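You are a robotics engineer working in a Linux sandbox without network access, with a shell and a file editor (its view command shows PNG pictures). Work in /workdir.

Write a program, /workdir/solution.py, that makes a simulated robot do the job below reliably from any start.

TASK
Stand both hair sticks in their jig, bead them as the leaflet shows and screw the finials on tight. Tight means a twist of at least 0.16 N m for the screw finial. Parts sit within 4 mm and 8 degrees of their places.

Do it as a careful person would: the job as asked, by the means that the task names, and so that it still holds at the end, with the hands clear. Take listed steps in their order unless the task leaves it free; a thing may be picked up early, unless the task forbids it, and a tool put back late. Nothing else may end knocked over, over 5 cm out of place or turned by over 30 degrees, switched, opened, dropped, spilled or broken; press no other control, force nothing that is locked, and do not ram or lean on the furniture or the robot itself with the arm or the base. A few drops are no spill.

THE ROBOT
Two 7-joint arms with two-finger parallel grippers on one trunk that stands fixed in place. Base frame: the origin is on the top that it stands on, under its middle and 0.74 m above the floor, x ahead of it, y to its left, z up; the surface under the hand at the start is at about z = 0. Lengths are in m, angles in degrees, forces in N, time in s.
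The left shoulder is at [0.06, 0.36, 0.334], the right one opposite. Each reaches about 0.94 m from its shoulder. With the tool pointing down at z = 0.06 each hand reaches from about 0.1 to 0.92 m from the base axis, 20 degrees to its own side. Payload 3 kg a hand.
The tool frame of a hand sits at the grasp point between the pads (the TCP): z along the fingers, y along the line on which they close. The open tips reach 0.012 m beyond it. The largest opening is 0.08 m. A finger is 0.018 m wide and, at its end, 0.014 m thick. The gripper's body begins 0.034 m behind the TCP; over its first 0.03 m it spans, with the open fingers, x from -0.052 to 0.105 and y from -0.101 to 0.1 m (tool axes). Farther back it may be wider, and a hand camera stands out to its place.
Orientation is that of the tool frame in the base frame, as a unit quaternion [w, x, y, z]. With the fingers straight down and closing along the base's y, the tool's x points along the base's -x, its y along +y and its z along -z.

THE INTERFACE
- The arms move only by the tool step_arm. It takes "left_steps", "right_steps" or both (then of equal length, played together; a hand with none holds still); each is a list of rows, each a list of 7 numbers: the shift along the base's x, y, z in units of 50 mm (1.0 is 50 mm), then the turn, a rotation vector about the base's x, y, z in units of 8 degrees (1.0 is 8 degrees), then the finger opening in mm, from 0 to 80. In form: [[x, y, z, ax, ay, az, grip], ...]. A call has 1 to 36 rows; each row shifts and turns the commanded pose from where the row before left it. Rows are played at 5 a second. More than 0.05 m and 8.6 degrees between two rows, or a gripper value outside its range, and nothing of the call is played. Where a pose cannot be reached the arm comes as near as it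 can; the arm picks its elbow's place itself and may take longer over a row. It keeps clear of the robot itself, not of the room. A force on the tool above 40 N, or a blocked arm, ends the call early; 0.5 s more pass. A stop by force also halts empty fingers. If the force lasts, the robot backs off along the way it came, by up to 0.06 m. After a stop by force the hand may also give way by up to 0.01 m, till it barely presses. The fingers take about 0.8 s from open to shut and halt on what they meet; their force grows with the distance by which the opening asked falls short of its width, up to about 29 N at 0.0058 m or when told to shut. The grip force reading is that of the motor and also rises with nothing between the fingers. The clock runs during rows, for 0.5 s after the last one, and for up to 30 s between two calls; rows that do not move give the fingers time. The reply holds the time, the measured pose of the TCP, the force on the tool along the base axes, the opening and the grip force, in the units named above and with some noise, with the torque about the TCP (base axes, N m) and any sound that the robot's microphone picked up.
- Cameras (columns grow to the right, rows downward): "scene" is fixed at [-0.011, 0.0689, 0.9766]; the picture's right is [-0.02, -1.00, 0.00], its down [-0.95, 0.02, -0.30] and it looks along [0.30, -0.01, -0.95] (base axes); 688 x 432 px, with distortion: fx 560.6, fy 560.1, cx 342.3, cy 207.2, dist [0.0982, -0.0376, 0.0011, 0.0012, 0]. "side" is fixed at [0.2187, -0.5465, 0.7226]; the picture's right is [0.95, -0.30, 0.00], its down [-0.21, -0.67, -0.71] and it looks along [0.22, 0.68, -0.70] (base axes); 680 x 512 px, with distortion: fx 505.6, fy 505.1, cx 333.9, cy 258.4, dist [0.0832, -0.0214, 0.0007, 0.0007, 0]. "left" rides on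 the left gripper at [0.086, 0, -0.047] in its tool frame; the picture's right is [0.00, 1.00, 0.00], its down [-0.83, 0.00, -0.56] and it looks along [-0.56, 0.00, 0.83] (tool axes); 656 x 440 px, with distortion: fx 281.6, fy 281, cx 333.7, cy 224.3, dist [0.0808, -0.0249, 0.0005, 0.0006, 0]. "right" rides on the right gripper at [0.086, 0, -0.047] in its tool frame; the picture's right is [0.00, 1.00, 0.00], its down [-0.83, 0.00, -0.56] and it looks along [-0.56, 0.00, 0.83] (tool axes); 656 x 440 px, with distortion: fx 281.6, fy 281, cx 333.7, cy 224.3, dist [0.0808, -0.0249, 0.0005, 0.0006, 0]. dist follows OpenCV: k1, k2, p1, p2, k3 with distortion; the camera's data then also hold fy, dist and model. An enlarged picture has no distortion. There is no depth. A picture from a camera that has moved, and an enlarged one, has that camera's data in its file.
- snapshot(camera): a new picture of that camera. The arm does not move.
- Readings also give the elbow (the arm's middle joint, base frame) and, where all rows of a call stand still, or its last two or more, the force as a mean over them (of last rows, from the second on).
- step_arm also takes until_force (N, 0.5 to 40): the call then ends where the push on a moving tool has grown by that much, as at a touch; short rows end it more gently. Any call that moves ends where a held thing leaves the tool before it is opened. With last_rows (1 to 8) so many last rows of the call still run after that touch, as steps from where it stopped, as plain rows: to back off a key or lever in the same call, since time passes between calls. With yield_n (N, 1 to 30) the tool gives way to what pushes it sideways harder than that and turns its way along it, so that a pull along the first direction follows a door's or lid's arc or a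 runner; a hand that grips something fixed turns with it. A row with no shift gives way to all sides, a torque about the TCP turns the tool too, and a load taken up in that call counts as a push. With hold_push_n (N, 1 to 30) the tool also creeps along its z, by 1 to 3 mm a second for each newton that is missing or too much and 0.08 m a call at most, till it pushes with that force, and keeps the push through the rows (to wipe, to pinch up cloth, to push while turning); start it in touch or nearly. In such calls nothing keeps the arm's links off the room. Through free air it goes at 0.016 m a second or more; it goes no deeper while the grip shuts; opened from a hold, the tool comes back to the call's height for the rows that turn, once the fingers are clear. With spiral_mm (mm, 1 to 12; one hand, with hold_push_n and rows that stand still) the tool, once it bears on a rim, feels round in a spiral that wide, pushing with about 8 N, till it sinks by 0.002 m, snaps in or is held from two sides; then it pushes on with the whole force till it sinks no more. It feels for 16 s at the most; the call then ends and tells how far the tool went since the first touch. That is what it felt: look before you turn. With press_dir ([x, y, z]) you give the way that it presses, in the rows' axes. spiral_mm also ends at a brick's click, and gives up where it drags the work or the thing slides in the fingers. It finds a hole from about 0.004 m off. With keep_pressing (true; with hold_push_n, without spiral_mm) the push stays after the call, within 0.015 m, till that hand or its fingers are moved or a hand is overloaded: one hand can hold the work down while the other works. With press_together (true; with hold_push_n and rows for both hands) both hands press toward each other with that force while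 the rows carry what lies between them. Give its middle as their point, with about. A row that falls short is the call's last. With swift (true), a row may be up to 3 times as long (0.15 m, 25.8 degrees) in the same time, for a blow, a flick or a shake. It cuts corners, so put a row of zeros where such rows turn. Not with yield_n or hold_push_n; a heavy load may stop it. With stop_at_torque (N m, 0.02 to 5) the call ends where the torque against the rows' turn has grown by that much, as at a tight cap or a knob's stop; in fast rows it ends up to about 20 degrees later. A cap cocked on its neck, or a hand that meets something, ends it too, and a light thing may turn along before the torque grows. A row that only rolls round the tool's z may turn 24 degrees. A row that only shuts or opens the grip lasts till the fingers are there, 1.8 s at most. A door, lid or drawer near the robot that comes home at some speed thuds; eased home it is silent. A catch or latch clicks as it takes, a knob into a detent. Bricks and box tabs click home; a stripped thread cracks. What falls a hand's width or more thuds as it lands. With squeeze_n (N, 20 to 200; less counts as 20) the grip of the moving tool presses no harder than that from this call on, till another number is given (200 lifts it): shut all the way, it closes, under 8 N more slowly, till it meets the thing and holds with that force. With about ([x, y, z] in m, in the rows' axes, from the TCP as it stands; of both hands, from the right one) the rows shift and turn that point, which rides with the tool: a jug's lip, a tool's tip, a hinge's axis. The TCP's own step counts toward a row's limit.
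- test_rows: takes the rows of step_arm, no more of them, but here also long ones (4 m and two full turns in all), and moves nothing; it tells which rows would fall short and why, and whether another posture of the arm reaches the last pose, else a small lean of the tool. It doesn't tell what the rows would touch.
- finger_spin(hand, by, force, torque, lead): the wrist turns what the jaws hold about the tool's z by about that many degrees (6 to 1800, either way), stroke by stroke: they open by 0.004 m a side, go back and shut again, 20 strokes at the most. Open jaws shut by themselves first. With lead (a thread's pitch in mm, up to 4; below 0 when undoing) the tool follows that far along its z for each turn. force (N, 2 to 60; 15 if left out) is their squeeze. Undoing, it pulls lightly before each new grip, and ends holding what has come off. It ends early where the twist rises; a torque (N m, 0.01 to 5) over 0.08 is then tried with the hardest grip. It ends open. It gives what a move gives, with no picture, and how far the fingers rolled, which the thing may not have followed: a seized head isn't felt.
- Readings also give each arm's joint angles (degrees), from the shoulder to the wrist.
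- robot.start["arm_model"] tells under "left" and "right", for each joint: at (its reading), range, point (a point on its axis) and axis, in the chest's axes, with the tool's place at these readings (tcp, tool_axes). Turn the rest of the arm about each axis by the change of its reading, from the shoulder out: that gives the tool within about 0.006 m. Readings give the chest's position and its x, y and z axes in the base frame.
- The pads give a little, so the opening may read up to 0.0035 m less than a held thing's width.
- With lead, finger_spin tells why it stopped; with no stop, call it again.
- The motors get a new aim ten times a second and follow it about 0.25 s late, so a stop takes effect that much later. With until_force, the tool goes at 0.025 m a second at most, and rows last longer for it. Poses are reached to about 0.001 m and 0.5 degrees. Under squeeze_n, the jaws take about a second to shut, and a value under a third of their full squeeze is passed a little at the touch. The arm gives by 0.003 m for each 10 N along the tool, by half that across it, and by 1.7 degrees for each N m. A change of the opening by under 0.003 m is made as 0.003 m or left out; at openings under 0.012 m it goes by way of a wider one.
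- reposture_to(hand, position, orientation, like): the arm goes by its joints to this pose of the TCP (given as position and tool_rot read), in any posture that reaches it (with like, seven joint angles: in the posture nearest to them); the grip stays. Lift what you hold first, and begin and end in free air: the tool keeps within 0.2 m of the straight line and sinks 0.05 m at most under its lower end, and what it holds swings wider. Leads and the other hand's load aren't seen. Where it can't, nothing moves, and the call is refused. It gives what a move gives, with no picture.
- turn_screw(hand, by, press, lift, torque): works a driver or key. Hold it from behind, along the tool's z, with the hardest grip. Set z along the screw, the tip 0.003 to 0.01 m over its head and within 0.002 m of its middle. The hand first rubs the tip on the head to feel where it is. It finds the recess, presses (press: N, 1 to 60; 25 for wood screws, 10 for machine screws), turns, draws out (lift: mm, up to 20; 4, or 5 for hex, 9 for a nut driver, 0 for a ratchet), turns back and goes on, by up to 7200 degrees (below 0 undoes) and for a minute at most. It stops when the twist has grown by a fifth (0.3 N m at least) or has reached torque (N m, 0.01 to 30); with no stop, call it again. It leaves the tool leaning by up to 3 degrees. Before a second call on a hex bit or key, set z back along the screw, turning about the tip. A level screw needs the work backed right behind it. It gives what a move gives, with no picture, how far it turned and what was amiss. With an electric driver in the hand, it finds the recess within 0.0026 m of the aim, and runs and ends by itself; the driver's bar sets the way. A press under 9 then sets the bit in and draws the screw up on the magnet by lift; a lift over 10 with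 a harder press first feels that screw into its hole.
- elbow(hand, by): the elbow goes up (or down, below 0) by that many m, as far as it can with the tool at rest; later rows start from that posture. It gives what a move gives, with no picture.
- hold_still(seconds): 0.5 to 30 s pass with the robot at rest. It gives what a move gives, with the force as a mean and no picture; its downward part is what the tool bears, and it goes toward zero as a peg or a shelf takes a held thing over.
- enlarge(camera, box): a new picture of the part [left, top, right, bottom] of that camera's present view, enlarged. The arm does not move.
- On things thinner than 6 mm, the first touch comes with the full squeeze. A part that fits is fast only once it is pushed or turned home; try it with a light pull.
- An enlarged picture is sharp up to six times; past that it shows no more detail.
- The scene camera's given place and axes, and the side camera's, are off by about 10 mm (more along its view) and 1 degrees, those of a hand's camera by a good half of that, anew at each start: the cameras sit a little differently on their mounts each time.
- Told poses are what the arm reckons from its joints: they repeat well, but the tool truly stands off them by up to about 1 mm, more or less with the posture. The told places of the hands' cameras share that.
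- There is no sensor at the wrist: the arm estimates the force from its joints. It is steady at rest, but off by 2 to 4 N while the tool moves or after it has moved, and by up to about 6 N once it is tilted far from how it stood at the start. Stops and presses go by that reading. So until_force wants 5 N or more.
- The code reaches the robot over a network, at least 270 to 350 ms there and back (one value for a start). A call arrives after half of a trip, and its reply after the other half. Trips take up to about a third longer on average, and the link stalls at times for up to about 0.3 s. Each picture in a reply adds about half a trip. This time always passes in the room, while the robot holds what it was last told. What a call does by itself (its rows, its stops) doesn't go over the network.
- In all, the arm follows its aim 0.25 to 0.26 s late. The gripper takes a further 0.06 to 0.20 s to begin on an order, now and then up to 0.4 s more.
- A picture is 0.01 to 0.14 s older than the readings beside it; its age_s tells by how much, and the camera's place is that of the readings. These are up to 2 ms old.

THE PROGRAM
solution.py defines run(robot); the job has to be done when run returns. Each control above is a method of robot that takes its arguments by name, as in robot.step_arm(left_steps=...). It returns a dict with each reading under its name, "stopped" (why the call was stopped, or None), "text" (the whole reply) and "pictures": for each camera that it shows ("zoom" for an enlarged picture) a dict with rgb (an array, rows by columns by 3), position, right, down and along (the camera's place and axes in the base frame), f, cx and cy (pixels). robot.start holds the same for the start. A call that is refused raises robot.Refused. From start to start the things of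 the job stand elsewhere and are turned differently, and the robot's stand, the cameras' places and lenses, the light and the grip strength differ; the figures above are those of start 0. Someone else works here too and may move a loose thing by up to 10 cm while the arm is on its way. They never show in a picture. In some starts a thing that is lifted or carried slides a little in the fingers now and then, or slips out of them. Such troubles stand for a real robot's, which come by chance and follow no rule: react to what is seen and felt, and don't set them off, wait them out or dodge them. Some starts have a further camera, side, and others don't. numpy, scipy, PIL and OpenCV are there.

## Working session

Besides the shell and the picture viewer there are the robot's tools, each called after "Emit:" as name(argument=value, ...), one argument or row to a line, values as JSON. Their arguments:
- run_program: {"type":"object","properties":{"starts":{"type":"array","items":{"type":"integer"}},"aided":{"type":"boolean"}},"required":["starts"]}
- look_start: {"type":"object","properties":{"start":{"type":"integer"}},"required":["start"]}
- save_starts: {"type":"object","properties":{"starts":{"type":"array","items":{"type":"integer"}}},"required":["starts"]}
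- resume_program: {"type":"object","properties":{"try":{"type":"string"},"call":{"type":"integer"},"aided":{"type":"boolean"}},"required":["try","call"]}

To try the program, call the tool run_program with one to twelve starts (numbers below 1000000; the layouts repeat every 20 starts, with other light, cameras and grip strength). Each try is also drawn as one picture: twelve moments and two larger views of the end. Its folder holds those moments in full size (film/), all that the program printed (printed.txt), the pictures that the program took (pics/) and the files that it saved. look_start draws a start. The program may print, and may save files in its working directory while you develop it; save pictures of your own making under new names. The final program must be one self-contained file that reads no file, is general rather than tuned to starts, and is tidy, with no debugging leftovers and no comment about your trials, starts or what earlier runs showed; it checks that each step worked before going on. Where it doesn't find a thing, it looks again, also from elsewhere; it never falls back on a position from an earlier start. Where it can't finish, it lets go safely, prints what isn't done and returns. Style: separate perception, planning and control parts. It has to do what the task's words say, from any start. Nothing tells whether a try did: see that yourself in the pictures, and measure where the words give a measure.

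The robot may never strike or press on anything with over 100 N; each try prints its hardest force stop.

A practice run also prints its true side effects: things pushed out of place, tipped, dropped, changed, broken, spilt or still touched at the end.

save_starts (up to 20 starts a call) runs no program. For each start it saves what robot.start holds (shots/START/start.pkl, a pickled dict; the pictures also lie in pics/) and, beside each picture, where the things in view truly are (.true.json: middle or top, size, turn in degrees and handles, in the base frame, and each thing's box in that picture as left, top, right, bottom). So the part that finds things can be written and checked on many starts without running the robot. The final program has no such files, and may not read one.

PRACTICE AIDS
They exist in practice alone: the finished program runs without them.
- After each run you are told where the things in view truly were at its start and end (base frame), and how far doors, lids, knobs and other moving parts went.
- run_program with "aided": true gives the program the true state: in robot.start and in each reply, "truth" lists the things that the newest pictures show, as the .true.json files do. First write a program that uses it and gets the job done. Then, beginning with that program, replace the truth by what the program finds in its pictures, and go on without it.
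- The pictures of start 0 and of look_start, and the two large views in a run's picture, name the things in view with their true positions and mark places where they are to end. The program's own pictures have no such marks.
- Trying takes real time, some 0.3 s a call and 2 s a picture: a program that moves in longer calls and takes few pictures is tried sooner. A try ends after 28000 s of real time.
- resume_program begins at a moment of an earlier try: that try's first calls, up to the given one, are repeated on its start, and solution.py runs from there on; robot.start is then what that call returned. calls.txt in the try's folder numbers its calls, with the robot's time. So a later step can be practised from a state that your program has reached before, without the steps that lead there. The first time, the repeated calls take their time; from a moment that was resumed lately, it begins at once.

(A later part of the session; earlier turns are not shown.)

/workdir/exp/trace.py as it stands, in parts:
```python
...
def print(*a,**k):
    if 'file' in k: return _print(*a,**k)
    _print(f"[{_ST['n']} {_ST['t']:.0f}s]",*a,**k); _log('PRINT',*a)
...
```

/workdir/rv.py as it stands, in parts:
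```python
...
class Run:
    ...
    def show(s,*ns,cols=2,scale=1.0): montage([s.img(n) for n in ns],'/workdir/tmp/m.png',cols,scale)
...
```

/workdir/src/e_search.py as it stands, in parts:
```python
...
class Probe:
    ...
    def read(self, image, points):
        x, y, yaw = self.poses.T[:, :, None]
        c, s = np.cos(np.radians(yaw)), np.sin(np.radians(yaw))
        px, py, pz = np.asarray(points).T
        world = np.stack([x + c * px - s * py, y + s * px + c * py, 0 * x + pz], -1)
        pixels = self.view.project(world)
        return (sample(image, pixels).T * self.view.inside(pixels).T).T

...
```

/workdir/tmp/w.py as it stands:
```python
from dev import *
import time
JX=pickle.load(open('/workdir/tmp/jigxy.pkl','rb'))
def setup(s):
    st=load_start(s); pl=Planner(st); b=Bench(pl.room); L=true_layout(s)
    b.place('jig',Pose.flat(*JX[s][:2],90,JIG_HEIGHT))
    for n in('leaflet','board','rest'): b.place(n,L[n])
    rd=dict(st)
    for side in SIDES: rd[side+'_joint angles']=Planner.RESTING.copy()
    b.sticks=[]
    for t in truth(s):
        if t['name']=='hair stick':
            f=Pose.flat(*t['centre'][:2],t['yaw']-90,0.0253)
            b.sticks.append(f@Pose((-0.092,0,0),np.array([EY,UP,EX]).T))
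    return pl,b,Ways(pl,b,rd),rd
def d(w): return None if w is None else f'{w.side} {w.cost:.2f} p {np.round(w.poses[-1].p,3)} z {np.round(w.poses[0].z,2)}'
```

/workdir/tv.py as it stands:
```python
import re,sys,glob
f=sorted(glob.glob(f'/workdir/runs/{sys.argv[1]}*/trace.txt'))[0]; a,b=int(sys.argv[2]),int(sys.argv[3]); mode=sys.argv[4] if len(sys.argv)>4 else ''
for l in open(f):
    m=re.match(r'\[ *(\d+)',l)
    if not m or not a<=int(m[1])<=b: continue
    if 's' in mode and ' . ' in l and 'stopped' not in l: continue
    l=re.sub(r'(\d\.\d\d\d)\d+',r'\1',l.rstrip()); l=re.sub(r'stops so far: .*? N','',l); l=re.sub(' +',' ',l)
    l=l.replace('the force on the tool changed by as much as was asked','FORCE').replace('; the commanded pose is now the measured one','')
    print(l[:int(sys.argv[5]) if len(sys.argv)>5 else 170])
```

```bash
cd /workdir; cat src/l_scout.py; cat src/k_control.py
```

```text
# ======================================================================================
# Control: looking round
# ======================================================================================

class Scout:
    """Moves the hands to look at things, and enters what they see in the bench."""

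    def __init__(self, robot, hands, ways):
        self.robot, self.hands, self.ways, self.bench = robot, hands, ways, ways.bench
        self.fixed = [name for name in robot.start["pictures"] if name not in SIDES]

    def park(self, side):
        """Parks an arm; the other one goes first where it is in the way."""
        try:
            self.hands[side].park()
        except NoWay:
            self.hands[OTHER[side]].park()
            self.hands[side].park()

    def start(self, way, opening=None):
        """Parks the other arm and brings a way's own to its first pose."""
        if way is None:
            raise Trouble("neither arm can reach there")
        self.park(OTHER[way.side])
        hand = self.hands[way.side]
        if opening:
            hand.open_to(opening)
        try:
            hand.go(way)
        except NoWay:
            hand.shun_way()
            hand.park()
            hand.go(self.ways.best(way.side, [way.poses]))
        return hand

    def fixed_views(self):
        return [View(self.robot.snapshot(camera=name)["pictures"][name]) for name in self.fixed]

    def overviews(self):
        """Lists of views of the whole table, each from other places than the last."""
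        for side in SIDES:
            self.park(side)
        yield [hand.eye.look() for hand in self.hands.values()]
        yield self.fixed_views()
        for y in (0.0, 0.35, -0.25, 0.7):
            way = self.ways.to_look(np.array([0.33, y, 0.0]), 0.5, (90, 75))
            if way:
                yield [self.start(way).eye.look()] + self.fixed_views()

    def survey(self, names):
        """Finds the larger things, first in the hands' views. The board and the rest lie round the jig."""
        scores = dict.fromkeys(names, 0.0)
        for views in self.overviews():
            for name in [name for name in names if scores[name] < SURE]:
                jig = self.bench.places.get("jig") if name in ("board", "rest") else None
                if name in ("board", "rest") and jig is None:
                    continue
                for score, flat in (hit for view in views for hit in search(view, name, jig and jig.p, 0.42)):
                    if score > max(scores[name], SURE * (name == "jig")):
                        scores[name] = score
                        self.bench.place(name, level_jig(flat) if name == "jig" else flat)
            if min(scores.values()) >= SURE:
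                return
        missing = [name for name in names if name != "rest" and name not in self.bench.places]
        if missing:
            raise Trouble("cannot find the " + " or the ".join(missing))

    def measure_jig(self):
        for elevations in ((70, 56), (90, 45), (62, 80)):
            way = self.ways.to_look(self.bench.places["jig"].p, 0.22, elevations, apart=0.1)
            hand = self.start(way)
            for _, flat in search(hand.eye.look(), "jig", self.bench.places["jig"].p)[:1]:
                self.bench.place("jig", level_jig(flat))
            jig = self.bench.places["jig"]
            fit = find_jig(hand.look_twice(way, (jig(JIG_SHAPE.points), 20 * MM))[0], jig)
            if fit.support > 0.75:
                return self.bench.place("jig", fit.pose)
        raise Trouble("cannot make out the jig")

    def tour(self, firsts, distance, elevations):
        """Looks at the table round the given points, then all round the jig. Yields area, way and view."""
        jig = self.bench.places["jig"].p * (1, 1, 0)
        firsts = [point * (1, 1, 0) for point in firsts]
        tiles = [jig + (x, y, 0) for y in (0.0, 0.22, -0.22, 0.42, -0.42) for x in (0.08, -0.12, 0.26)]
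        for area in firsts + sorted(tiles, key=lambda tile: np.linalg.norm(tile - firsts[0])):
            way = self.ways.to_look(area, distance, elevations)
            if way:
                yield area, way, self.start(way).eye.look()

    def find_sticks(self, *firsts):
        """Finds at least one lying stick."""
        for area, _, view in self.tour(firsts, 0.3, (90, 70)):
            for _, rest in search(view, "rest", area, 0.2)[:1]:
                self.bench.place("rest", rest)
            sticks = filter(None, map(self.measure_stick, stick_candidates(view, area)[:3]))
            sticks = list(itertools.islice(sticks, len(SLOTS) - len(self.bench.tips)))
            for stick in sticks:
                self.bench.lay_stick(stick)
            if sticks:
                return
        raise Trouble("cannot find a stick")

    def measure_stick(self, flat):
        """A lying stick's pose from two close views, best from right over it and along it, or None."""
        look = partial(self.ways.to_look, flat.p, 0.25, (90, 75, 60))
        way = look(apart=0.05, headings=(flat.yaw, flat.yaw + 180)) or look()
        if way:
            views, = self.start(way).look_twice(way, (stick_ends(laid_stick(flat)), 18 * MM))
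            fit = find_lying_stick(views, flat)
            if fit.support > 0.66:
                return grounded(fit.pose, STICK_SHAPE, 0.0, (views[0].pose.p + views[1].pose.p) / 2)
        return None

    def read_board(self):
        """Finds the bead board and what stands on its pegs."""
        for elevations in ((62, 54), (75,), (48, 68)):
            board = self.bench.places["board"]
            way = self.ways.to_look(board.p, 0.27, elevations)
            found = way and search(self.start(way).eye.look(), "board", board.p, 0.2)
            if not found:
                self.survey(["board"])
                continue
            self.bench.place("board", found[0][1])
            if found[0][1].gap(board)[0] < 0.04:
                pegs = found[0][1](PEGS)
                views, = self.hands[way.side].look_twice(way, (pegs, 22 * MM))
                found = [identify(views, Pose(peg)) for peg in pegs]
                self.bench.parts = [(part, fit.pose) for part, fit in filter(None, found)]
                return
        raise Trouble("cannot make out the bead board")

    def find_stray(self, part):
        """Finds a part that lies anywhere on the table."""
        for area, way, view in self.tour([*self.bench.drops[:2], self.bench.places["board"].p], 0.32, (68, 55)):
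            spots = stray_candidates(view, part, self.bench.resting_spots(area))
            for spot in [spot for spot in spots if self.bench.in_sight(spot, view.pose.p)][:5]:
                fit = find_stray_part([self.hands[way.side].eye.zoom(spot, 16 * MM)], part, spot)
                if fit.support > 0.7:
                    pose = self.measure_stray(part, fit.pose, view.pose.p)
                    if pose:
                        return self.bench.parts.insert(0, (part, pose))
                    break

    def measure_stray(self, part, rough, eye):
        """A stray part's pose from two close views, or None."""
        shape, height = PART_SHAPES[part.kind], self.bench.ground(rough(part.middle)[None])[0]
        middle = grounded(rough, shape, height, eye)(part.middle)
        for elevations in ((62, 72), (48, 85)):
            way = self.ways.to_look(middle, 0.21, elevations, apart=0.1)
            if way:
                views, = self.start(way).look_twice(way, (middle, 18 * MM))
                fit = find_stray_part(views, part, middle)
                if fit.support > 0.72:
                    return grounded(fit.pose, shape, height, (views[0].pose.p + views[1].pose.p) / 2)
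        return None

    def find_part(self, part):
        """The pose of a loose part."""
        for look in (None, self.read_board, partial(self.find_stray, part)):
            if look:
                look()
            for known, pose in self.bench.parts:
                if known == part:
                    return pose
        raise Trouble(f"cannot find a {part}")

    def study(self, points):
        """Two close views from the side of some points over the jig."""
        way = self.ways.to_look(points.mean(0), 0.22, (35, 50), apart=0.09)
        return self.start(way).look_twice(way, (points, 16 * MM))[0]

    def stands(self, name, look=None):
        """Whether a stick stands on the bottom of a slot; `look` gives views of some points."""
        self.bench.reserve(name)
        stood = self.bench.slot(name).shifted(-UP * SLOT_DEPTH)
        fit = find_standing_stick((look or self.study)(stood(np.outer((SLOT_DEPTH, STICK_LENGTH), UP))), stood)
        if fit.support < 0.45 or abs(fit.pose.p[2] - stood.p[2]) > 7 * MM:
            self.bench.vacate(name)
            return False
        self.bench.set_tip(name, fit.pose(UP * STICK_LENGTH))
        return True

    def bears(self, name, part, look=None):
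        """Whether a part sits next above a stick's beads; `look` gives views of some points."""
        seat = self.bench.seat(name)
        if find_seated_part((look or self.study)(seat(part.middle)[None]), part, seat).support < 0.55:
            return False
        if part is FINIAL:
            self.bench.reserve(name, 0.018)
        else:
            self.bench.beads[name].append(part)
        return True

    def lifted(self, hand, name, height):
        """Whether a stick's top bead has come up by a height with the hand over it, rather than plainly stayed."""
        bead = self.bench.beads[name][-1]
        feet = [self.bench.seat(name).shifted(UP * (rise - bead.height)) for rise in (0, height)]
        view = hand.eye.zoom([foot.p for foot in feet], 25 * MM)
        stayed, risen = (find_part([view], bead, foot, (3, 3, 2)).support for foot in feet)
        return stayed < max(risen, 0.4)


def level_jig(flat):
    return Pose.flat(*flat.p[:2], flat.yaw % 180, JIG_HEIGHT)


# ======================================================================================
# Control: one hand's moves, grip and camera
# ======================================================================================

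class Trouble(Exception):
    """A step that did not work."""


class Refusal(Trouble):
    """A call that the robot did not carry out."""


class NoWay(Trouble):
    """A posture that an arm cannot get to from where it is."""


@dataclass
class Cargo:
    """What a hand holds: the thing's pose in the tool's frame, and the tool's pose as it took it."""
    held: Pose
    grasp: Pose
    width: float
    hull: np.ndarray


class Hand:
    """Moves one arm. All hands share one dict of the newest readings."""

    def __init__(self, robot, side, readings, planner):
        self.robot, self.side, self.readings, self.planner = robot, side, readings, planner
        self.arm = planner.arms[side]
        self.grip = 80.0
        self.cargo, self.load = None, NO_LOAD
        self.aim, self.way = self.pose, None
        self.carried_to = None
        self.eye = Eye(robot, self)

    @property
    def pose(self):
        w, x, y, z = self.readings[self.side + "_tool_rot"]
        return Pose(self.readings[self.side + "_position"], Rotation.from_quat([x, y, z, w]).as_matrix())

    @property
    def joints(self):
        return np.array(self.readings[self.side + "_joint angles"], float)

    @property
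    def other_joints(self):
        return np.array(self.readings[OTHER[self.side] + "_joint angles"], float)

    @property
    def opening(self):
        return self.readings[self.side + "_grip_width"] / MM

    @property
    def twist(self):
        """The torque against a clockwise turn about the vertical, in N m."""
        return float(self.readings[self.side + "_moment"][2])

    @property
    def parked(self):
        return abs(self.joints - Planner.RESTING).max() < 8

    def call(self, method, **arguments):
        try:
            reply = getattr(self.robot, method)(**arguments)
        except self.robot.Refused as refusal:
            raise Refusal(f"{method} was refused: {refusal}") from None
        self.readings.update(reply)
        if self.cargo:
            self.carried_to = (self.pose @ self.cargo.held).p
            if "left the tool" in (reply["stopped"] or ""):
                self.aim = self.pose
                self.lose_cargo()
        return reply

    def play(self, rows, **options):
        return self.call("step_arm", **{self.side + "_steps": rows}, **options)

    def row(self, shift=(0, 0, 0), spin=(0, 0, 0)):
        return [*(float(v) / 0.05 for v in shift), *(float(np.degrees(v)) / 8 for v in spin), float(self.grip)]

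    def rows(self, targets, stride=0.03, swing=7.5):
        """Rows from the present aim through the targets, none longer than the stride and the swing."""
        rows = []
        for start, target in zip([self.aim, *targets], targets):
            distance, angle = start.gap(target)
            count = int(max(1, np.ceil(distance / stride - 1e-6), np.ceil(angle / swing - 1e-6)))
            rows += [self.row((target.p - start.p) / count, rotvec(target.rot @ start.rot.T) / count)] * count
        return rows

    def glide(self, *targets, stride=0.03, swing=7.5, rest=1, **options):
        """Moves along straight lines. Returns why the move stopped early, or None."""
        rows = self.rows(targets, stride, swing) + [self.row()] * rest
        for first in range(0, len(rows), 36):
            stopped = self.play(rows[first:first + 36], **options)["stopped"]
            if stopped:
                self.aim = self.pose
                return stopped
        self.aim = targets[-1]
        distance, angle = self.pose.gap(self.aim)
        if distance > 6 * MM or angle > 3:
            self.aim = self.pose
            return "it fell short"
        return None

    def reach(self, *targets, **options):
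        stopped = self.glide(*targets, **options)
        if stopped:
            raise Trouble(f"the {self.side} hand did not get there: {stopped}")

    def rise(self, height, **options):
        self.reach(self.aim.shifted(UP * height), **options)

    def descend(self, tool):
        """Brings the open fingers down round a thing, feeling for what may be in the way."""
        stopped = self.glide(tool.shifted(UP * 0.025), tool, stride=0.005, until_force=8)
        if stopped and self.pose.gap(tool)[0] > 2.5 * MM:
            raise Trouble(f"the {self.side} fingers met something on their way down")

    def withdraw(self):
        """Takes the open fingers away from the work: back along the tool, then up."""
        away = self.aim.shifted(-0.035 * self.aim.z)
        self.reach(away, away.shifted(UP * 0.05), stride=0.015, rest=2)

    def set_grip(self, opening, squeeze=200):
        self.grip = opening
        self.play([self.row()] * 2, squeeze_n=squeeze)
        if abs(self.opening - opening) > 3.5 if opening else self.readings[self.side + "_grasp_force"] < 20:
            self.play([self.row()] * 4)

    def open_to(self, opening):
        if self.cargo:
            raise Trouble(f"the {self.side} hand still holds something")
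        if abs(self.opening - opening) > 3:
            self.set_grip(opening)

    def take(self, thing, shape, least, most):
        """Shuts the fingers on a thing of the given pose and shape, which is within the given widths between them."""
        grasp = self.pose
        self.set_grip(0)
        if self.opening * MM > most + 1.5 * MM:
            self.play([self.row()] * 4)
        if self.opening * MM > most + 2.5 * MM:
            raise Trouble(f"the {self.side} fingers shut on something else")
        self.cargo = Cargo(grasp.inverse() @ thing, grasp, least, shape.hull)
        self.check_cargo()

    def check_cargo(self):
        if self.opening * MM < max(self.cargo.width - 5.5 * MM, 1 * MM):
            self.lose_cargo()

    def lose_cargo(self):
        self.cargo, self.load = None, NO_LOAD
        raise Trouble(f"the {self.side} hand is empty")

    def release(self, opening=30):
        self.cargo, self.load = None, NO_LOAD
        self.set_grip(opening)

    def travel(self, joints, target=None):
        """Goes through free air to a posture; where the robot refuses a move, by another way."""
        target, load = target or self.arm.tool(joints), np.r_[finger_balls(self.opening), self.load]
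        for refusals in range(7):
            vias = self.planner.path(self.side, self.joints, joints, self.other_joints, load, direct=refusals % 2 == 0)
            if vias is None:
                break
            for hop in [hop for last, via in zip([self.joints, *vias], vias) for hop in self.arm.hops(last, via)]:
                pose = target if np.allclose(hop, joints) else self.arm.tool(hop)
                try:
                    self.hop(hop, pose)
                except Refusal:
                    if refusals % 2:
                        self.glide(*map(self.arm.tool, np.linspace(self.joints, hop, 8)[1:-1]), pose)
                    break
            else:
                return
        distance, angle = self.pose.gap(target)
        if distance > 3 * MM or angle > 2:
            raise NoWay(f"the {self.side} arm finds no way there")

    def hop(self, joints, pose):
        x, y, z, w = Rotation.from_matrix(pose.rot).as_quat().tolist()
        stopped = self.call("reposture_to", hand=self.side, position=pose.p.tolist(),
                            orientation=[w, x, y, z], like=joints.tolist())["stopped"]
        self.aim = pose
        if stopped or self.pose.gap(pose)[0] > 0.01:
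            self.aim = self.pose
            raise Trouble(f"the {self.side} arm was stopped on its way: {stopped}")
        if self.cargo:
            self.check_cargo()

    def go(self, way):
        """Travels to the first pose of a planned way, and comes to rest there."""
        if way is None:
            raise Trouble(f"the {self.side} arm cannot reach there")
        self.way = way
        self.travel(way.joints, way.poses[0])
        self.play([self.row()])

    def shun_way(self):
        """Makes later plans prefer other postures than the one last gone to."""
        if self.way:
            self.planner.shunned[self.side].append(self.way.joints)

    def forget(self):
        self.planner.shunned[self.side], self.carried_to = [], None

    def park(self):
        if not self.parked:
            self.travel(Planner.RESTING)
        self.way = None

    def calibrate(self):
        """Finds where the camera sits on the hand, by looking at the empty fingers."""
        self.set_grip(24)
        self.eye.find_pads()
        sightings = self.eye.study_pads()
        self.set_grip(80)
        self.eye.settle_mount(sightings + self.eye.study_pads())

    def look_twice(self, way, *regions):
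        """Enlarged pictures of each region (points, margin), from the first two poses of a way."""
        poses = sorted(way.poses[:2], key=lambda pose: pose.gap(self.aim)[0])
        pictures = []
        for pose in poses:
            if pose.gap(self.aim)[0] > 1 * MM:
                self.reach(pose, rest=2)
            pictures.append([self.eye.zoom(*region) for region in regions])
        return [list(views) for views in zip(*pictures)]
```

View /workdir/runs/031_start152/film.png

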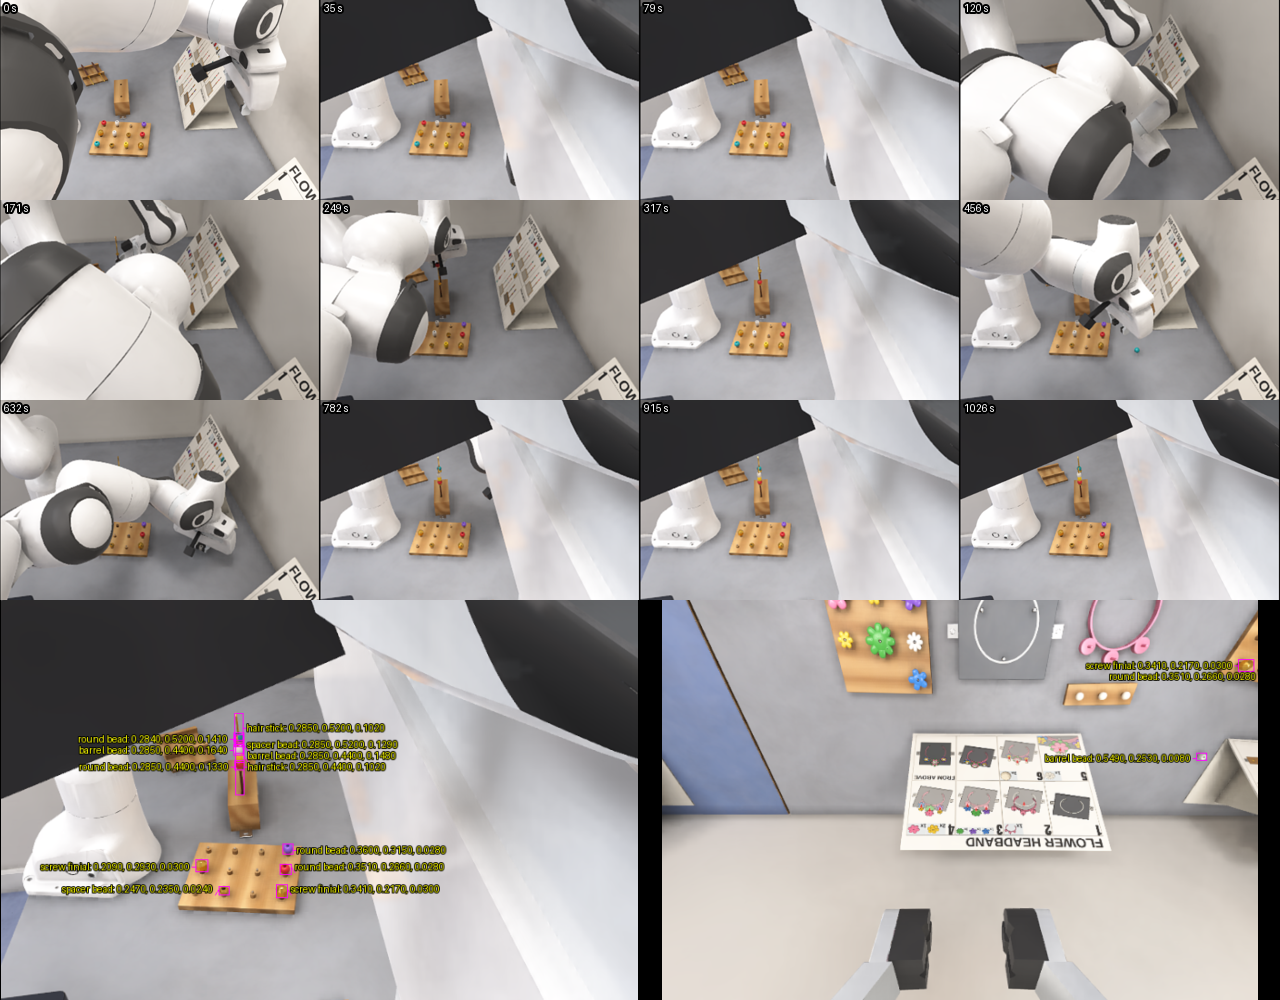

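```bash
cd /workdir; python3 tv.py 031_start152 305 400 s 200 | cut -c1-220
```

```text
[305 568.2] find_held_part white barrel bead [305] sup 0.86 p (-2.3 -0.0 12.2) z [ 0.206 -0. -0.979] yaw 180.0 0.2s
[311 579.5] find_seated_part white barrel bead [311] sup 0.82 p (285.0 440.3 158.0) z [ 0. -0. 1.] yaw -0.0 0.1s
[311 579.5] ===== thread a white barrel bead on the left stick
[311 579.5] to_take_part white barrel bead way left cost 10.20 n 2 p (265.9 334.0 68.0) z [-0.07 0.12 -0.99] j [ -1. 14. 25. 158. 147. -19. -4.]; (265.9 334.0 21.0) yaw 0.0 7.5s
[311 579.5] to_fetch_part white barrel bead way right cost 0.91 n 2 p (265.9 334.0 68.0) z [ 0. 0. -1.] j [ 50. 56. 31. 80. -32. 53. 40.] 6.3s
[315 602.4] find_part_again white barrel bead [315] sup 0.98 p (266.1 334.5 21.0) z [0. 0. 1.] yaw 0.0 0.0s
[318 609.5] to_take_part white barrel bead way left cost 4.62 n 2 p (540.0 200.4 48.5) z [-0.1 0.18 -0.98] j [ 20. 27. -0. 128. -14. 35. -29.]; (540.0 200.4 0.0) yaw 0.0 8.5s
[318 609.5] to_lay_for_threading right white barrel bead way right cost 5.52 n 2 p (540.0 200.2 105.0) z [-0. 0. -1.] j [ 79. 59. -43. 76. 42. 61. -20.] 10.0s
[326 634.7] to_look way right cost 0.15 n 2 p (551.8 139.8 232.2) z [-0.11 -0.18 -0.98] j [ 60. 43. -20. 70. 10. 81. -19.] 0.7s
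[330 638.2] find_stray_part white barrel bead [330] sup 0.97 p (539.1 198.7 2.3) z [0.002 0.001 1. ] yaw 15.0 0.6s
[330 638.2] to_look way right cost 0.07 n 2 p (573.3 158.7 137.0) z [-0.05 -0.09 -0.99] j [ 54. 50. -12. 72. 8. 65. -18.] 0.6s
[335 645.5] find_stray_part white barrel bead [333, 335] sup 0.95 p (539.4 199.3 17.6) z [-0.002 -0.005 -1. ] yaw 180.0 1.4s
[335 645.5] to_take_part white barrel bead way left cost 4.60 n 2 p (539.8 200.0 48.6) z [-0.1 0.18 -0.98] j [ 18. 27. 2. 128. -15. 35. -28.]; (539.8 200.0 0.1) yaw -0.0 8.8s
[342 668.6] find_part_again white barrel bead [342] sup 0.04 p (539.1 197.3 0.1) z [0.002 0.005 1. ] yaw -0.0 0.1s
[342 668.6] PRINT Trouble at 'thread a white barrel bead on the left stick': the white barrel bead is no longer where it was
[344 673.4] to_look way left cost 0.27 n 2 p (334.9 601.0 269.3) z [-0.31 -0.18 -0.93] j [ -18. -16. -21. 142. -8. 74. -183.] 0.4s
[350 683.7] find_seated_part white barrel bead [348, 350] sup 0.30 p (289.4 515.4 148.8) z [-0. 0. 1.] yaw 0.0 0.1s
[350 683.7] to_look way right cost 0.63 n 2 p (318.0 209.5 173.7) z [ 0. 0.03 -1. ] j [ 64. 23. 2. 112. -0. 43. -25.] 0.5s
[356 696.3] search board [356] 0.989; (278.0 278.0 0.0) yaw 79.0 0.2s
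[359 699.4] board ['gold finial', 'gold spacer bead', 'red round bead', 'gold finial', 'purple round bead']
[359 699.4] to_look way right cost 0.07 n 2 p (476.0 116.5 215.9) z [ 0.01 0.01 -1. ] j [ 46. 21. 3. 108. -2. 50. 20.] 0.7s
[363 706.8] find_stray_part white barrel bead [363] sup 0.93 p (547.2 252.1 18.2) z [ 0.003 0.009 -1. ] yaw 180.0 0.6s
[363 706.8] to_look way left cost 0.69 n 2 p (557.5 201.1 137.2) z [-0.09 -0.05 -0.99] j [ 15. 15. 2. 130. 6. 39. 42.] 0.4s
[372 721.9] find_stray_part white barrel bead [370, 372] sup 0.95 p (548.4 252.8 1.1) z [0.005 0.001 1. ] yaw 15.0 1.4s
[372 721.9] to_take_part white barrel bead None 2.1s
[372 721.9] to_fetch_part white barrel bead None 1.9s
[372 721.9] PRINT Trouble at 'thread a white barrel bead on the left stick': neither arm can reach there
[374 732.4] to_look way left cost 0.23 n 2 p (288.0 615.0 269.3) z [-0.18 -0.31 -0.93] j [ -46. -19. -4. 146. 3. 73. -171.] 0.4s
[380 742.6] find_seated_part white barrel bead [378, 380] sup 0.22 p (289.2 516.9 148.9) z [-0. 0. 1.] yaw 0.0 0.1s
[380 742.6] to_look way right cost 0.63 n 2 p (318.0 206.5 173.7) z [ 0. 0.03 -1. ] j [ 62. 23. 3. 112. -1. 43. -24.] 0.5s
[386 755.5] search board [386] 0.991; (277.0 277.0 0.0) yaw -101.0 0.2s
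[389 758.6] board ['purple round bead', 'gold finial', 'red round bead', 'gold spacer bead', 'gold finial']
[389 758.6] to_look way right cost 0.07 n 2 p (476.0 116.5 215.9) z [ 0.01 0.01 -1. ] j [ 45. 21. 4. 108. -2. 50. 20.] 0.8s
[393 765.5] find_stray_part white barrel bead [393] sup 0.91 p (547.4 252.4 1.9) z [-0.004 -0.01 1. ] yaw 15.0 0.8s
[393 765.5] to_look way left cost 0.78 n 2 p (557.4 201.1 137.1) z [-0.09 -0.05 -0.99] j [-13. 17. 29. 130. -6. 39. 51.] 0.5s
```

```bash
cd /workdir; cat tmp/w6.py; cat rv.py; cat exp/trace.py
```

```text
exec(open('tmp/w.py').read())
import sys,time
for s in map(int,sys.argv[1:]):
    pl,b,ways,rd=setup(s); b.sticks=[]
    for n in SLOTS: b.reserve(n); b.tips[n]=Pose(b.slot(n).p+UP*0.129)
    K={'screw finial':FINIAL,'round bead':PARTS[0],'spacer bead':PARTS[1],'barrel bead':PARTS[2]}
    b.parts=[(K[t['name']],Pose((*t['centre'][:2],0.02))) for t in truth(s) if t['name'] in K]
    for p,pose in sorted(b.parts,key=lambda x:np.hypot(x[1].p[0]-.06,x[1].p[1]-.36)):
        t0=time.time()
        t=ways.to_take_part(p,pose,b.tips['left'])
        print(s,p.kind,np.round(pose.p,2),'take',d(t[0]) if t else None,'%.0fs'%(time.time()-t0),flush=True)
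        if t and t[0].cost<6: continue
        f=ways.to_fetch_part(p,pose); g=f.poses[-1]
        c=Cargo(g.inverse()@pose,g,p.width,np.concatenate(PART_SHAPES[p.kind].pieces))
        l=ways.to_lay_for_threading(f.side,c,p,b.tips['left']); new=l.poses[1]@c.held; new=new.shifted(-UP*new.p[2])
        t=ways.to_take_part(p,new,b.tips['left'])
        print('     fetch',d(f),'| lay',d(l),np.round(new.p,2),'| take',d(t[0]) if t else None,'%.0fs'%(time.time()-t0),flush=True)
exec(open('/workdir/dev.py').read())
class Run:
    def __init__(s,name):
        s.dir=sorted(glob.glob(f'/workdir/runs/{name}*'))[0]
        calls=[l.split() for l in open(s.dir+'/calls.txt')]
        ns=[int(c[0]) for c in calls if c[3] in('snapshot','enlarge')]
        fs=sorted(f for f in glob.glob(s.dir+'/pics/*.png') if not os.path.basename(f).startswith('000'))
        fs.sort(key=lambda f:int(os.path.basename(f).split('_')[0]))
        s.files=dict(zip(ns,fs)); s.data=pickle.load(open(s.dir+'/data.pkl','rb'))
        s.views={d[1]:d for d in s.data if d[0]=='view'}
    def img(s,n): return cv2.imread(s.files[n])
    def view(s,n):
        j=json.load(open(s.files[n][:-4]+'.json')); j['rgb']=cv2.cvtColor(s.img(n),cv2.COLOR_BGR2RGB)
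        v=View(j)
        if n in s.views:
            d=s.views[n]; v.pose=Pose(*d[3]); v.tool=Pose(*d[4]); v.boxes=d[5]
        v.n=n; return v
    def fits(s,name=None): return [d for d in s.data if d[0]=='fit' and name in(None,d[2])]
    def truth(s,n): return [d for d in s.data if d[0]=='truth' and d[1]<=n][-1][2]
    def show(s,*ns,cols=2,scale=1.0): montage([s.img(n) for n in ns],'/workdir/tmp/m.png',cols,scale)
def draw(v,shape,pose,img=None,col=(0,255,0)):
    img=bgr(v.rgb).copy() if img is None else img
    pts,_=outline_in(v,shape,pose)
    for p in v.project(pose(pts)) if len(pts) else []: cv2.circle(img,(int(round(p[0])),int(round(p[1]))),0,col,-1)
    return img
import re
def steps_of(r):
    out=[]
    for l in open(r.dir+'/trace.txt'):
        m=re.match(r'\[ *(\d+) .*===== (.*)',l)
        if m: out.append((int(m[1]),m[2]))
    return out
def step_at(r,n): return [t for k,t in steps_of(r) if k<n][-1]
def beads_at(r,n):
    done=[t for k,t in steps_of(r) if k<n][:-1]
    return {name:[p for nm,p in BEADING if nm==name and f"thread a {p} on the {name} stick" in done][:sum(t.startswith('thread') and t.endswith(name+' stick') for t in done)] for name in SLOTS}
def all_runs(pat='02[67]'): return [Run(os.path.basename(d)) for d in sorted(glob.glob(f'/workdir/runs/{pat}_*')) if os.path.exists(d+'/data.pkl')]
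import pickle as _pk, sys as _sys, time as _time, traceback as _tb
_LOG=open('trace.txt','w'); _DATA=[]; _ST={'t':0.,'n':0}
def _log(*a): print(f"[{_ST['n']:3d} {_ST['t']:6.1f}]",*a,file=_LOG,flush=True)
def _f(p): return '('+' '.join(f'{v*1000:.1f}' for v in p)+')'
class _Rec:
    def __init__(s,r): s._r=r; s.start=r.start; s.Refused=r.Refused
    def __getattr__(s,n):
        f=getattr(s._r,n)
        def g(**kw):
            _ST['n']+=1
            try: out=f(**kw)
            except s.Refused as e: _ST['n']-=1; _log('REFUSED',n,e,kw.get('like'),kw.get('position')); raise
            _ST['t']=out.get('time',_ST['t'])
            if n in('step_arm','reposture_to'):
                side=kw.get('hand') or ('left' if 'left_steps' in kw else 'right')
                extra=[l[:160] for l in out['text'].split('\n') if not l.startswith(('left_','right_','chest','time','left joints','right joints'))]
                who=[f.name for f in _tb.extract_stack()[:-1] if f.name not in('call','play','glide','reach','rise','go','start','g','w','hop','travel','_att2','attempt')][-2:]
                _log(' .',side[0],n[:4],'/'.join(who),_f(out[side+'_position']),'g%.1f'%(out[side+'_grip_width']*1000),'F',out[side+'_wrist_force'],'Mz',out[side+'_moment'][2],'gf',out[side+'_grasp_force'],*(['j',np.round(out[side+'_joint angles']).astype(int).tolist()] if n[0]=='r' else []),*extra)
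            if out.get('truth'): _ST['truth']=out['truth']; _DATA.append(('truth',_ST['n'],out['truth']))
            return out
        return g
_placed=Eye.placed
def _pl(self,picture):
    v=_placed(self,picture); v.n=_ST['n']; _DATA.append(('view',v.n,self.hand.side,(v.pose.p,v.pose.rot),(v.tool.p,v.tool.rot),v.boxes)); return v
Eye.placed=_pl
def _desc(r):
    if isinstance(r,Fit): return f'sup {r.support:.2f} p {_f(r.pose.p)} z {np.round(r.pose.z,3)} yaw {r.pose.yaw:.1f}'
    if isinstance(r,Way): return f'way {r.side} cost {r.cost:.2f} n {len(r.poses)} p {_f(r.poses[0].p)} z {np.round(r.poses[0].z,2)} j {np.round(r.joints)}'
    if isinstance(r,Pose): return _f(r.p)+f' yaw {r.yaw:.1f}'
    if isinstance(r,(tuple,list)): return '; '.join(_desc(x) for x in r[:5])
    if isinstance(r,View): return f'#{getattr(r,"n","?")}'
    if isinstance(r,float): return f'{r:.3f}'
    return str(r)
def _watch(owner,name,show=True):
    f=getattr(owner,name) if isinstance(owner,type) else owner[name]
    def w(*a,**k):
        t=_time.process_time(); r=f(*a,**k)
        views=[v.n for x in a for v in (x if isinstance(x,list) else [x]) if isinstance(v,View) and hasattr(v,'n')]
        tags=[str(x) for x in a if isinstance(x,(str,Part))]
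        poses=[(x.p,x.rot) for x in a if isinstance(x,Pose)]
        if isinstance(r,Fit): _DATA.append(('fit',_ST['n'],name,views,tags,poses,(r.pose.p,r.pose.rot),r.support))
        if show and _sys._getframe(1).f_code.co_name not in('identify','<listcomp>','find_held_part','find_part','find_slot','find_rod_tip','find_hanging_stick','find_part_again','find_seated_part','find_standing_stick','find_stick_again','to_tighten','to_take_part','to_take_for_standing','<genexpr>'): _log(name,*tags,views or '',_desc(r),f'{_time.process_time()-t:.1f}s')
        return r
    setattr(owner,name,w) if isinstance(owner,type) else owner.__setitem__(name,w)
for _n in [n for n in list(globals()) if n.startswith('find') or n=='search']: _watch(globals(),_n)
for _n in [n for n in vars(Ways) if n.startswith('to_') and n!='to_take']: _watch(Ways,_n)
_watch(Eye,'settle_mount'); _watch(Screwing,'let_go')
_rb=Scout.read_board
def _rb2(self): _rb(self); _log('board',[str(p) for p,_ in self.bench.parts])
Scout.read_board=_rb2
_print=print
def print(*a,**k):
    if 'file' in k: return _print(*a,**k)
    _print(f"[{_ST['n']} {_ST['t']:.0f}s]",*a,**k); _log('PRINT',*a)
_att=Job.attempt
def _att2(self,step): _log('=====',step.title); return _att(self,step)
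Job.attempt=_att2
_run=run
def run(robot):
    t=_time.time()
    try: _run(_Rec(robot))
    finally: _pk.dump(_DATA,open('data.pkl','wb')); _print(f'real {_time.time()-t:.0f}s cpu {_time.process_time():.0f}s')
```

```bash
cd /workdir; cat src/h_arm.py; cat src/c_kit.py; cat tmp/w.py; grep -n "search leaflet\|search jig" runs/031_start152/trace.txt | head
```

```text
# ======================================================================================
# Planning: the arms' kinematics and the room they may use
# ======================================================================================

# Balls (x, y, z, radius in the tool frame) that cover the wrist, the palm, its rear box and the camera.
HAND_BALLS = MM * np.array(
    [(0, 0, z, 48) for z in (-225, -195, -165, -140)] + [(0, 62, -132, 32), (0, -85, -112, 20)]
    + [(0, y, -86, 28) for y in np.linspace(-76, 76, 7)]
    + [(x, y, -46, 12) for x in (-8, 8) for y in np.linspace(-90, 90, 14)]
    + [(-43, y, z, 11.5) for y in (-7, 7) for z in (-53, -72)]
    + [(55, 0, -84, 12), (94.5, -11, -66, 19.5), (94.5, 11, -66, 19.5)])
# Balls that cover an arm's base, with the wider berth that the robot gives it.
BASE_BALLS = MM * np.array([(0, 0, z, 88) for z in (10, 45, 80, 115, 145)]
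                           + [(0, 0, 190, 80), (0, 0, 240, 62), (-40, -45, 0, 75), (-40, 45, 0, 75), (-70, 0, 30, 90)])
ARM_FEET = np.array([(0.04, 0.36, 0), (0.04, -0.36, 0)])
NO_LOAD = np.zeros((0, 4))


class ArmModel:
    """Kinematics of one arm, for many joint vectors (degrees) at once."""

    def __init__(self, model, chest):
        self.home = np.array(model["at"], float)
        self.low, self.high = np.array(model["range"], float).T
        self.points = chest(model["point"])
        self.axes = unit(np.array(model["axis"], float) @ chest.rot.T)
        self.home_tool = chest @ Pose(model["tcp"], orthonormal(model["tool_axes"]))
        self.cross = np.array([np.cross(np.eye(3), axis) for axis in self.axes])

    def links(self, joints):
        """Rotation and shift of each of the seven links, from the model's own posture."""
        angles = np.radians(np.atleast_2d(joints) - self.home)[:, :, None, None]
        spins = np.eye(3) + np.sin(angles) * self.cross + (1 - np.cos(angles)) * (self.cross @ self.cross)
        offsets = self.points - np.einsum("nkij,kj->nki", spins, self.points)
        rots, shifts = [spins[:, 0]], [offsets[:, 0]]
        for k in range(1, 7):
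            shifts.append(shifts[-1] + np.einsum("nij,nj->ni", rots[-1], offsets[:, k]))
            rots.append(rots[-1] @ spins[:, k])
        return np.stack(rots, 1), np.stack(shifts, 1)

    def tools(self, joints):
        rots, shifts = self.links(joints)
        return shifts[:, 6] + rots[:, 6] @ self.home_tool.p, rots[:, 6] @ self.home_tool.rot

    def tool(self, joints):
        place, rot = self.tools(joints)
        return Pose(place[0], rot[0])

    def hops(self, start, goal):
        """Postures on a straight joint move, so near to each other that the tool swings out little."""
        if np.all(abs(goal - start) <= (50, 40, 50, 50, 70, 70, 130)):
            places = self.tools(np.linspace(start, goal, 9))[0]
            swing = np.linalg.norm(places - np.linspace(places[0], places[-1], 9), axis=1).max()
            if swing < 0.08 and places[:, 2].min() > places[[0, -1], 2].min() - 0.03:
                return [goal]
        return self.hops(start, (start + goal) / 2) + self.hops((start + goal) / 2, goal)

    def solve(self, place, rot, seeds, rounds=40, keep=1.0):
        """Joints near each seed that put the tool at a pose, and which of them get there."""
        joints = np.array(np.atleast_2d(seeds), float)
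        low, high = self.low + keep, self.high - keep
        for _ in range(rounds):
            rots, shifts = self.links(joints)
            now = shifts[:, 6] + rots[:, 6] @ self.home_tool.p
            spin = Rotation.from_matrix(rot @ (rots[:, 6] @ self.home_tool.rot).transpose(0, 2, 1))
            error = np.concatenate([place - now, 0.3 * spin.as_rotvec()], 1)
            miss = np.linalg.norm(error, axis=1)
            if miss.max() < 1e-4:
                break
            axes = np.einsum("nkij,kj->nki", rots, self.axes)
            arms = now[:, None] - shifts - np.einsum("nkij,kj->nki", rots, self.points)
            jacobian = np.concatenate([np.cross(axes, arms), 0.3 * axes], 2)
            for _ in range(2):
                gram = jacobian.transpose(0, 2, 1) @ jacobian + (1e-5 + 0.02 * miss)[:, None, None] * np.eye(6)
                step = (jacobian @ np.linalg.solve(gram, error[:, :, None]))[:, :, 0]
                stuck = ((joints <= low) & (step < 0)) | ((joints >= high) & (step > 0))
                jacobian = jacobian * ~stuck[:, :, None]
            step = np.degrees(step)
            step *= np.minimum(1, 30 / (abs(step).max(1, keepdims=True) + 1e-9))
            joints = np.clip(joints + step, low, high)
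        return joints, miss < 5e-4

    def untwisted(self, joints):
        """The same postures, each with the less twisted of the two settings that its shoulder can have."""
        other = joints.copy()
        other[:, :3] = wrap(joints[:, :3] * (1, -1, 1) + (180, 0, 180))
        better = abs(other[:, [0, 2]]).sum(1) < abs(joints[:, [0, 2]]).sum(1)
        return np.where((better & np.all((self.low + 4 < other) & (other < self.high - 4), 1))[:, None], other, joints)

    @cached_property
    def body(self):
        """Balls that cover the arm: the link (-1 for the base), centre and radius of each."""
        shoulder, elbow, wrist = self.points[[1, 3, 4]]
        upper = shoulder + 0.316 * unit(self.points[2] - shoulder)
        lower = elbow + (wrist - elbow) - self.axes[4] * ((wrist - elbow) @ self.axes[4])
        foot = shoulder * (1, 1, 0)
        balls = [(-1, foot + (x, y, z), radius) for x, y, z, radius in BASE_BALLS]
        balls += [(1, shoulder + side * self.axes[1], 0.068) for side in (-0.065, 0, 0.065)]
        balls += [(2, shoulder + share * (upper - shoulder), 0.07) for share in (0.3, 0.55, 0.8)]
        balls += [(2, elbow + side * self.axes[3], 0.065) for side in (-0.055, 0, 0.055)]
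        balls += [(4, lower + share * (wrist - lower), 0.068) for share in (0.2, 0.4, 0.6, 0.8)]
        balls += [(4, wrist + side * self.axes[5], 0.058) for side in (-0.065, 0, 0.065)]
        balls += [(6, self.home_tool(ball[:3]), ball[3]) for ball in HAND_BALLS]
        return tuple(np.array(column) for column in zip(*balls))

    def balls(self, joints, load=NO_LOAD):
        """Centres and radii of the arm's balls and of those that ride in the tool's frame."""
        link, centre, radius = self.body
        link = np.r_[link, np.full(len(load), 6)]
        centre = np.r_[centre, self.home_tool(load[:, :3])]
        rots, shifts = self.links(joints)
        moved = np.einsum("nkij,kj->nki", rots[:, link], centre) + shifts[:, link]
        return np.where(link[:, None] < 0, centre, moved), np.r_[radius, load[:, 3]], link


class Room:
    """What the arms keep clear of: convex solids, each given by its faces."""

    def __init__(self):
        self.solids = {}
        self.put_box("table", Pose(), (-2, -2, -1), (2, 2, 0))
        self.put_box("mast foot", Pose(), (-0.06, -0.06, 0), (0.06, 0.06, 0.08))
        self.put_box("mast plate", Pose(), (-0.14, -0.04, 0), (0.085, 0.04, 0.13))
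        self.put_box("mast", Pose(), (-0.17, -0.045, 0), (0.0, 0.045, 1.0))

    def put_box(self, name, pose, low, high):
        normals = np.r_[pose.rot.T, -pose.rot.T]
        self.solids[name] = normals, normals @ pose.p + np.r_[high, -np.array(low, float)]

    def put_easel(self, name, pose, width):
        """A card that leans back from its front foot line, which runs along the pose's x."""
        self.put_box(name, pose, (-width / 2, 0, 0), (width / 2, LEAFLET_DEPTH, LEAFLET_HEIGHT))
        normals, offsets = self.solids[name]
        face = pose.rot @ turn(EX, -LEAFLET_LEAN) @ -EY
        self.solids[name] = np.r_[normals, [face]], np.r_[offsets, face @ pose.p]

    def without(self, *names):
        room = copy.copy(self)
        room.solids = {name: solid for name, solid in self.solids.items() if name not in names}
        return room

    def distance(self, points):
        return np.min([(points @ normals.T - offsets).max(-1) for normals, offsets in self.solids.values()], 0)


# ======================================================================================
# The kit: sizes of its parts and the order that the leaflet gives
# ======================================================================================

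# Jig frame: origin in the middle of its top, x along the block toward the robot's left.
JIG_LENGTH, JIG_WIDTH, JIG_HEIGHT = 150 * MM, 56 * MM, 66 * MM
SLOT_PITCH, SLOT_DEPTH = 80 * MM, 55 * MM
SLOTS = {"right": Pose(-EX * SLOT_PITCH / 2), "left": Pose(EX * SLOT_PITCH / 2)}

# Bead board frame: y along its longer side.
BOARD_WIDTH, BOARD_LENGTH, BOARD_HEIGHT = 150 * MM, 190 * MM, 12 * MM
PEG_HEIGHT, PIN_HEIGHT = 20 * MM, 25 * MM
PEGS = np.array([(x, y, 0) for x in (-50, 0, 50) for y in (-72, -24, 24, 72)]) * MM + UP * PEG_HEIGHT

# Stick rest frame: x along the sticks, toward their rods.
REST_LENGTH, REST_WIDTH, REST_HEIGHT = 150 * MM, 100 * MM, 8 * MM
RAILS, RAIL_WIDTH, RAIL_HEIGHT = (-56 * MM, 24 * MM), 10 * MM, 22 * MM

FLAT_TOPS = {"jig": (JIG_LENGTH, JIG_WIDTH, JIG_HEIGHT), "board": (BOARD_WIDTH, BOARD_LENGTH, BOARD_HEIGHT),
             "rest": (REST_LENGTH, REST_WIDTH, REST_HEIGHT)}

# Stick frame: z from the blade's tip to the rod's end, x across the blade's width.
STICK_LENGTH, COLLAR_TOP = 184 * MM, 115 * MM
STICK_MIDDLE = UP * STICK_LENGTH / 2
TIGHT = 0.16

# Leaflet frame: origin in the middle of its front foot line, x to the reader's right.
LEAFLET_WIDTH, LEAFLET_DEPTH, LEAFLET_HEIGHT, LEAFLET_LEAN = 0.42, 0.195, 0.265, 30.0

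# Height and width of each kind of part; its frame has z along the bore, from its foot.
PART_SIZES = {"round bead": (15 * MM, 18 * MM), "barrel bead": (16 * MM, 15 * MM),
              "spacer bead": (8 * MM, 16 * MM), "finial": (20 * MM, 19 * MM)}

# Log red over green and log blue over green.
COLOURS = {"red": (1.1, 0.0), "teal": (-0.9, 0.0), "purple": (0.33, 0.64), "white": (0.04, -0.06),
           "yellow": (0.22, -1.25), "gold": (0.28, -0.85), "wood": (0.24, -0.38)}


@dataclass(frozen=True)
class Part:
    colour: str
    kind: str

    def __str__(self):
        return f"{self.colour} {self.kind}"

    @property
    def height(self):
        return PART_SIZES[self.kind][0]

    @property
    def width(self):
        return PART_SIZES[self.kind][1]

    @property
    def middle(self):
        return UP * (8 * MM if self.kind == "finial" else self.height / 2)

    def unlike(self, chroma):
        """How far colours are from the part's own; under 1 is near. A strong colour may show stronger."""
        own = np.array(COLOURS[self.colour])
        if self.colour not in ("white", "gold"):
            own = own * np.clip(chroma @ own / (own @ own), 1, 1.7)[..., None]
        return np.linalg.norm((chroma - own) / (0.25 + 0.25 * abs(own)), axis=-1)


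FINIAL = Part("gold", "finial")

# The leaflet's steps 3 to 7: which stick gets which bead, from the collar up.
BEADING = [("right", Part("red", "round bead")), ("left", Part("gold", "spacer bead")),
           ("right", Part("yellow", "barrel bead")), ("left", Part("teal", "round bead")),
           ("right", Part("white", "barrel bead")), ("left", Part("white", "barrel bead")),
           ("right", Part("purple", "round bead")), ("left", Part("red", "round bead")),
           ("left", Part("gold", "spacer bead"))]
PARTS = list(dict.fromkeys([part for _, part in BEADING] + [FINIAL]))
from dev import *
import time
JX=pickle.load(open('/workdir/tmp/jigxy.pkl','rb'))
def setup(s):
    st=load_start(s); pl=Planner(st); b=Bench(pl.room); L=true_layout(s)
    b.place('jig',Pose.flat(*JX[s][:2],90,JIG_HEIGHT))
    for n in('leaflet','board','rest'): b.place(n,L[n])
    rd=dict(st)
    for side in SIDES: rd[side+'_joint angles']=Planner.RESTING.copy()
    b.sticks=[]
    for t in truth(s):
        if t['name']=='hair stick':
            f=Pose.flat(*t['centre'][:2],t['yaw']-90,0.0253)
            b.sticks.append(f@Pose((-0.092,0,0),np.array([EY,UP,EX]).T))
    return pl,b,Ways(pl,b,rd),rd
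def d(w): return None if w is None else f'{w.side} {w.cost:.2f} p {np.round(w.poses[-1].p,3)} z {np.round(w.poses[0].z,2)}'
22:[ 33   41.3] search jig [33] 1.000; (282.0 477.0 0.0) yaw 90.0 0.1s
```

```bash
cd /workdir; python3 - <<E
exec(open('rv.py').read())
r=Run('031_start152')
print([n for n in r.files if 355<n<375])
r.show(362,370,cols=2)
E
```

```text
[356, 357, 359, 362, 363, 370, 372]
```

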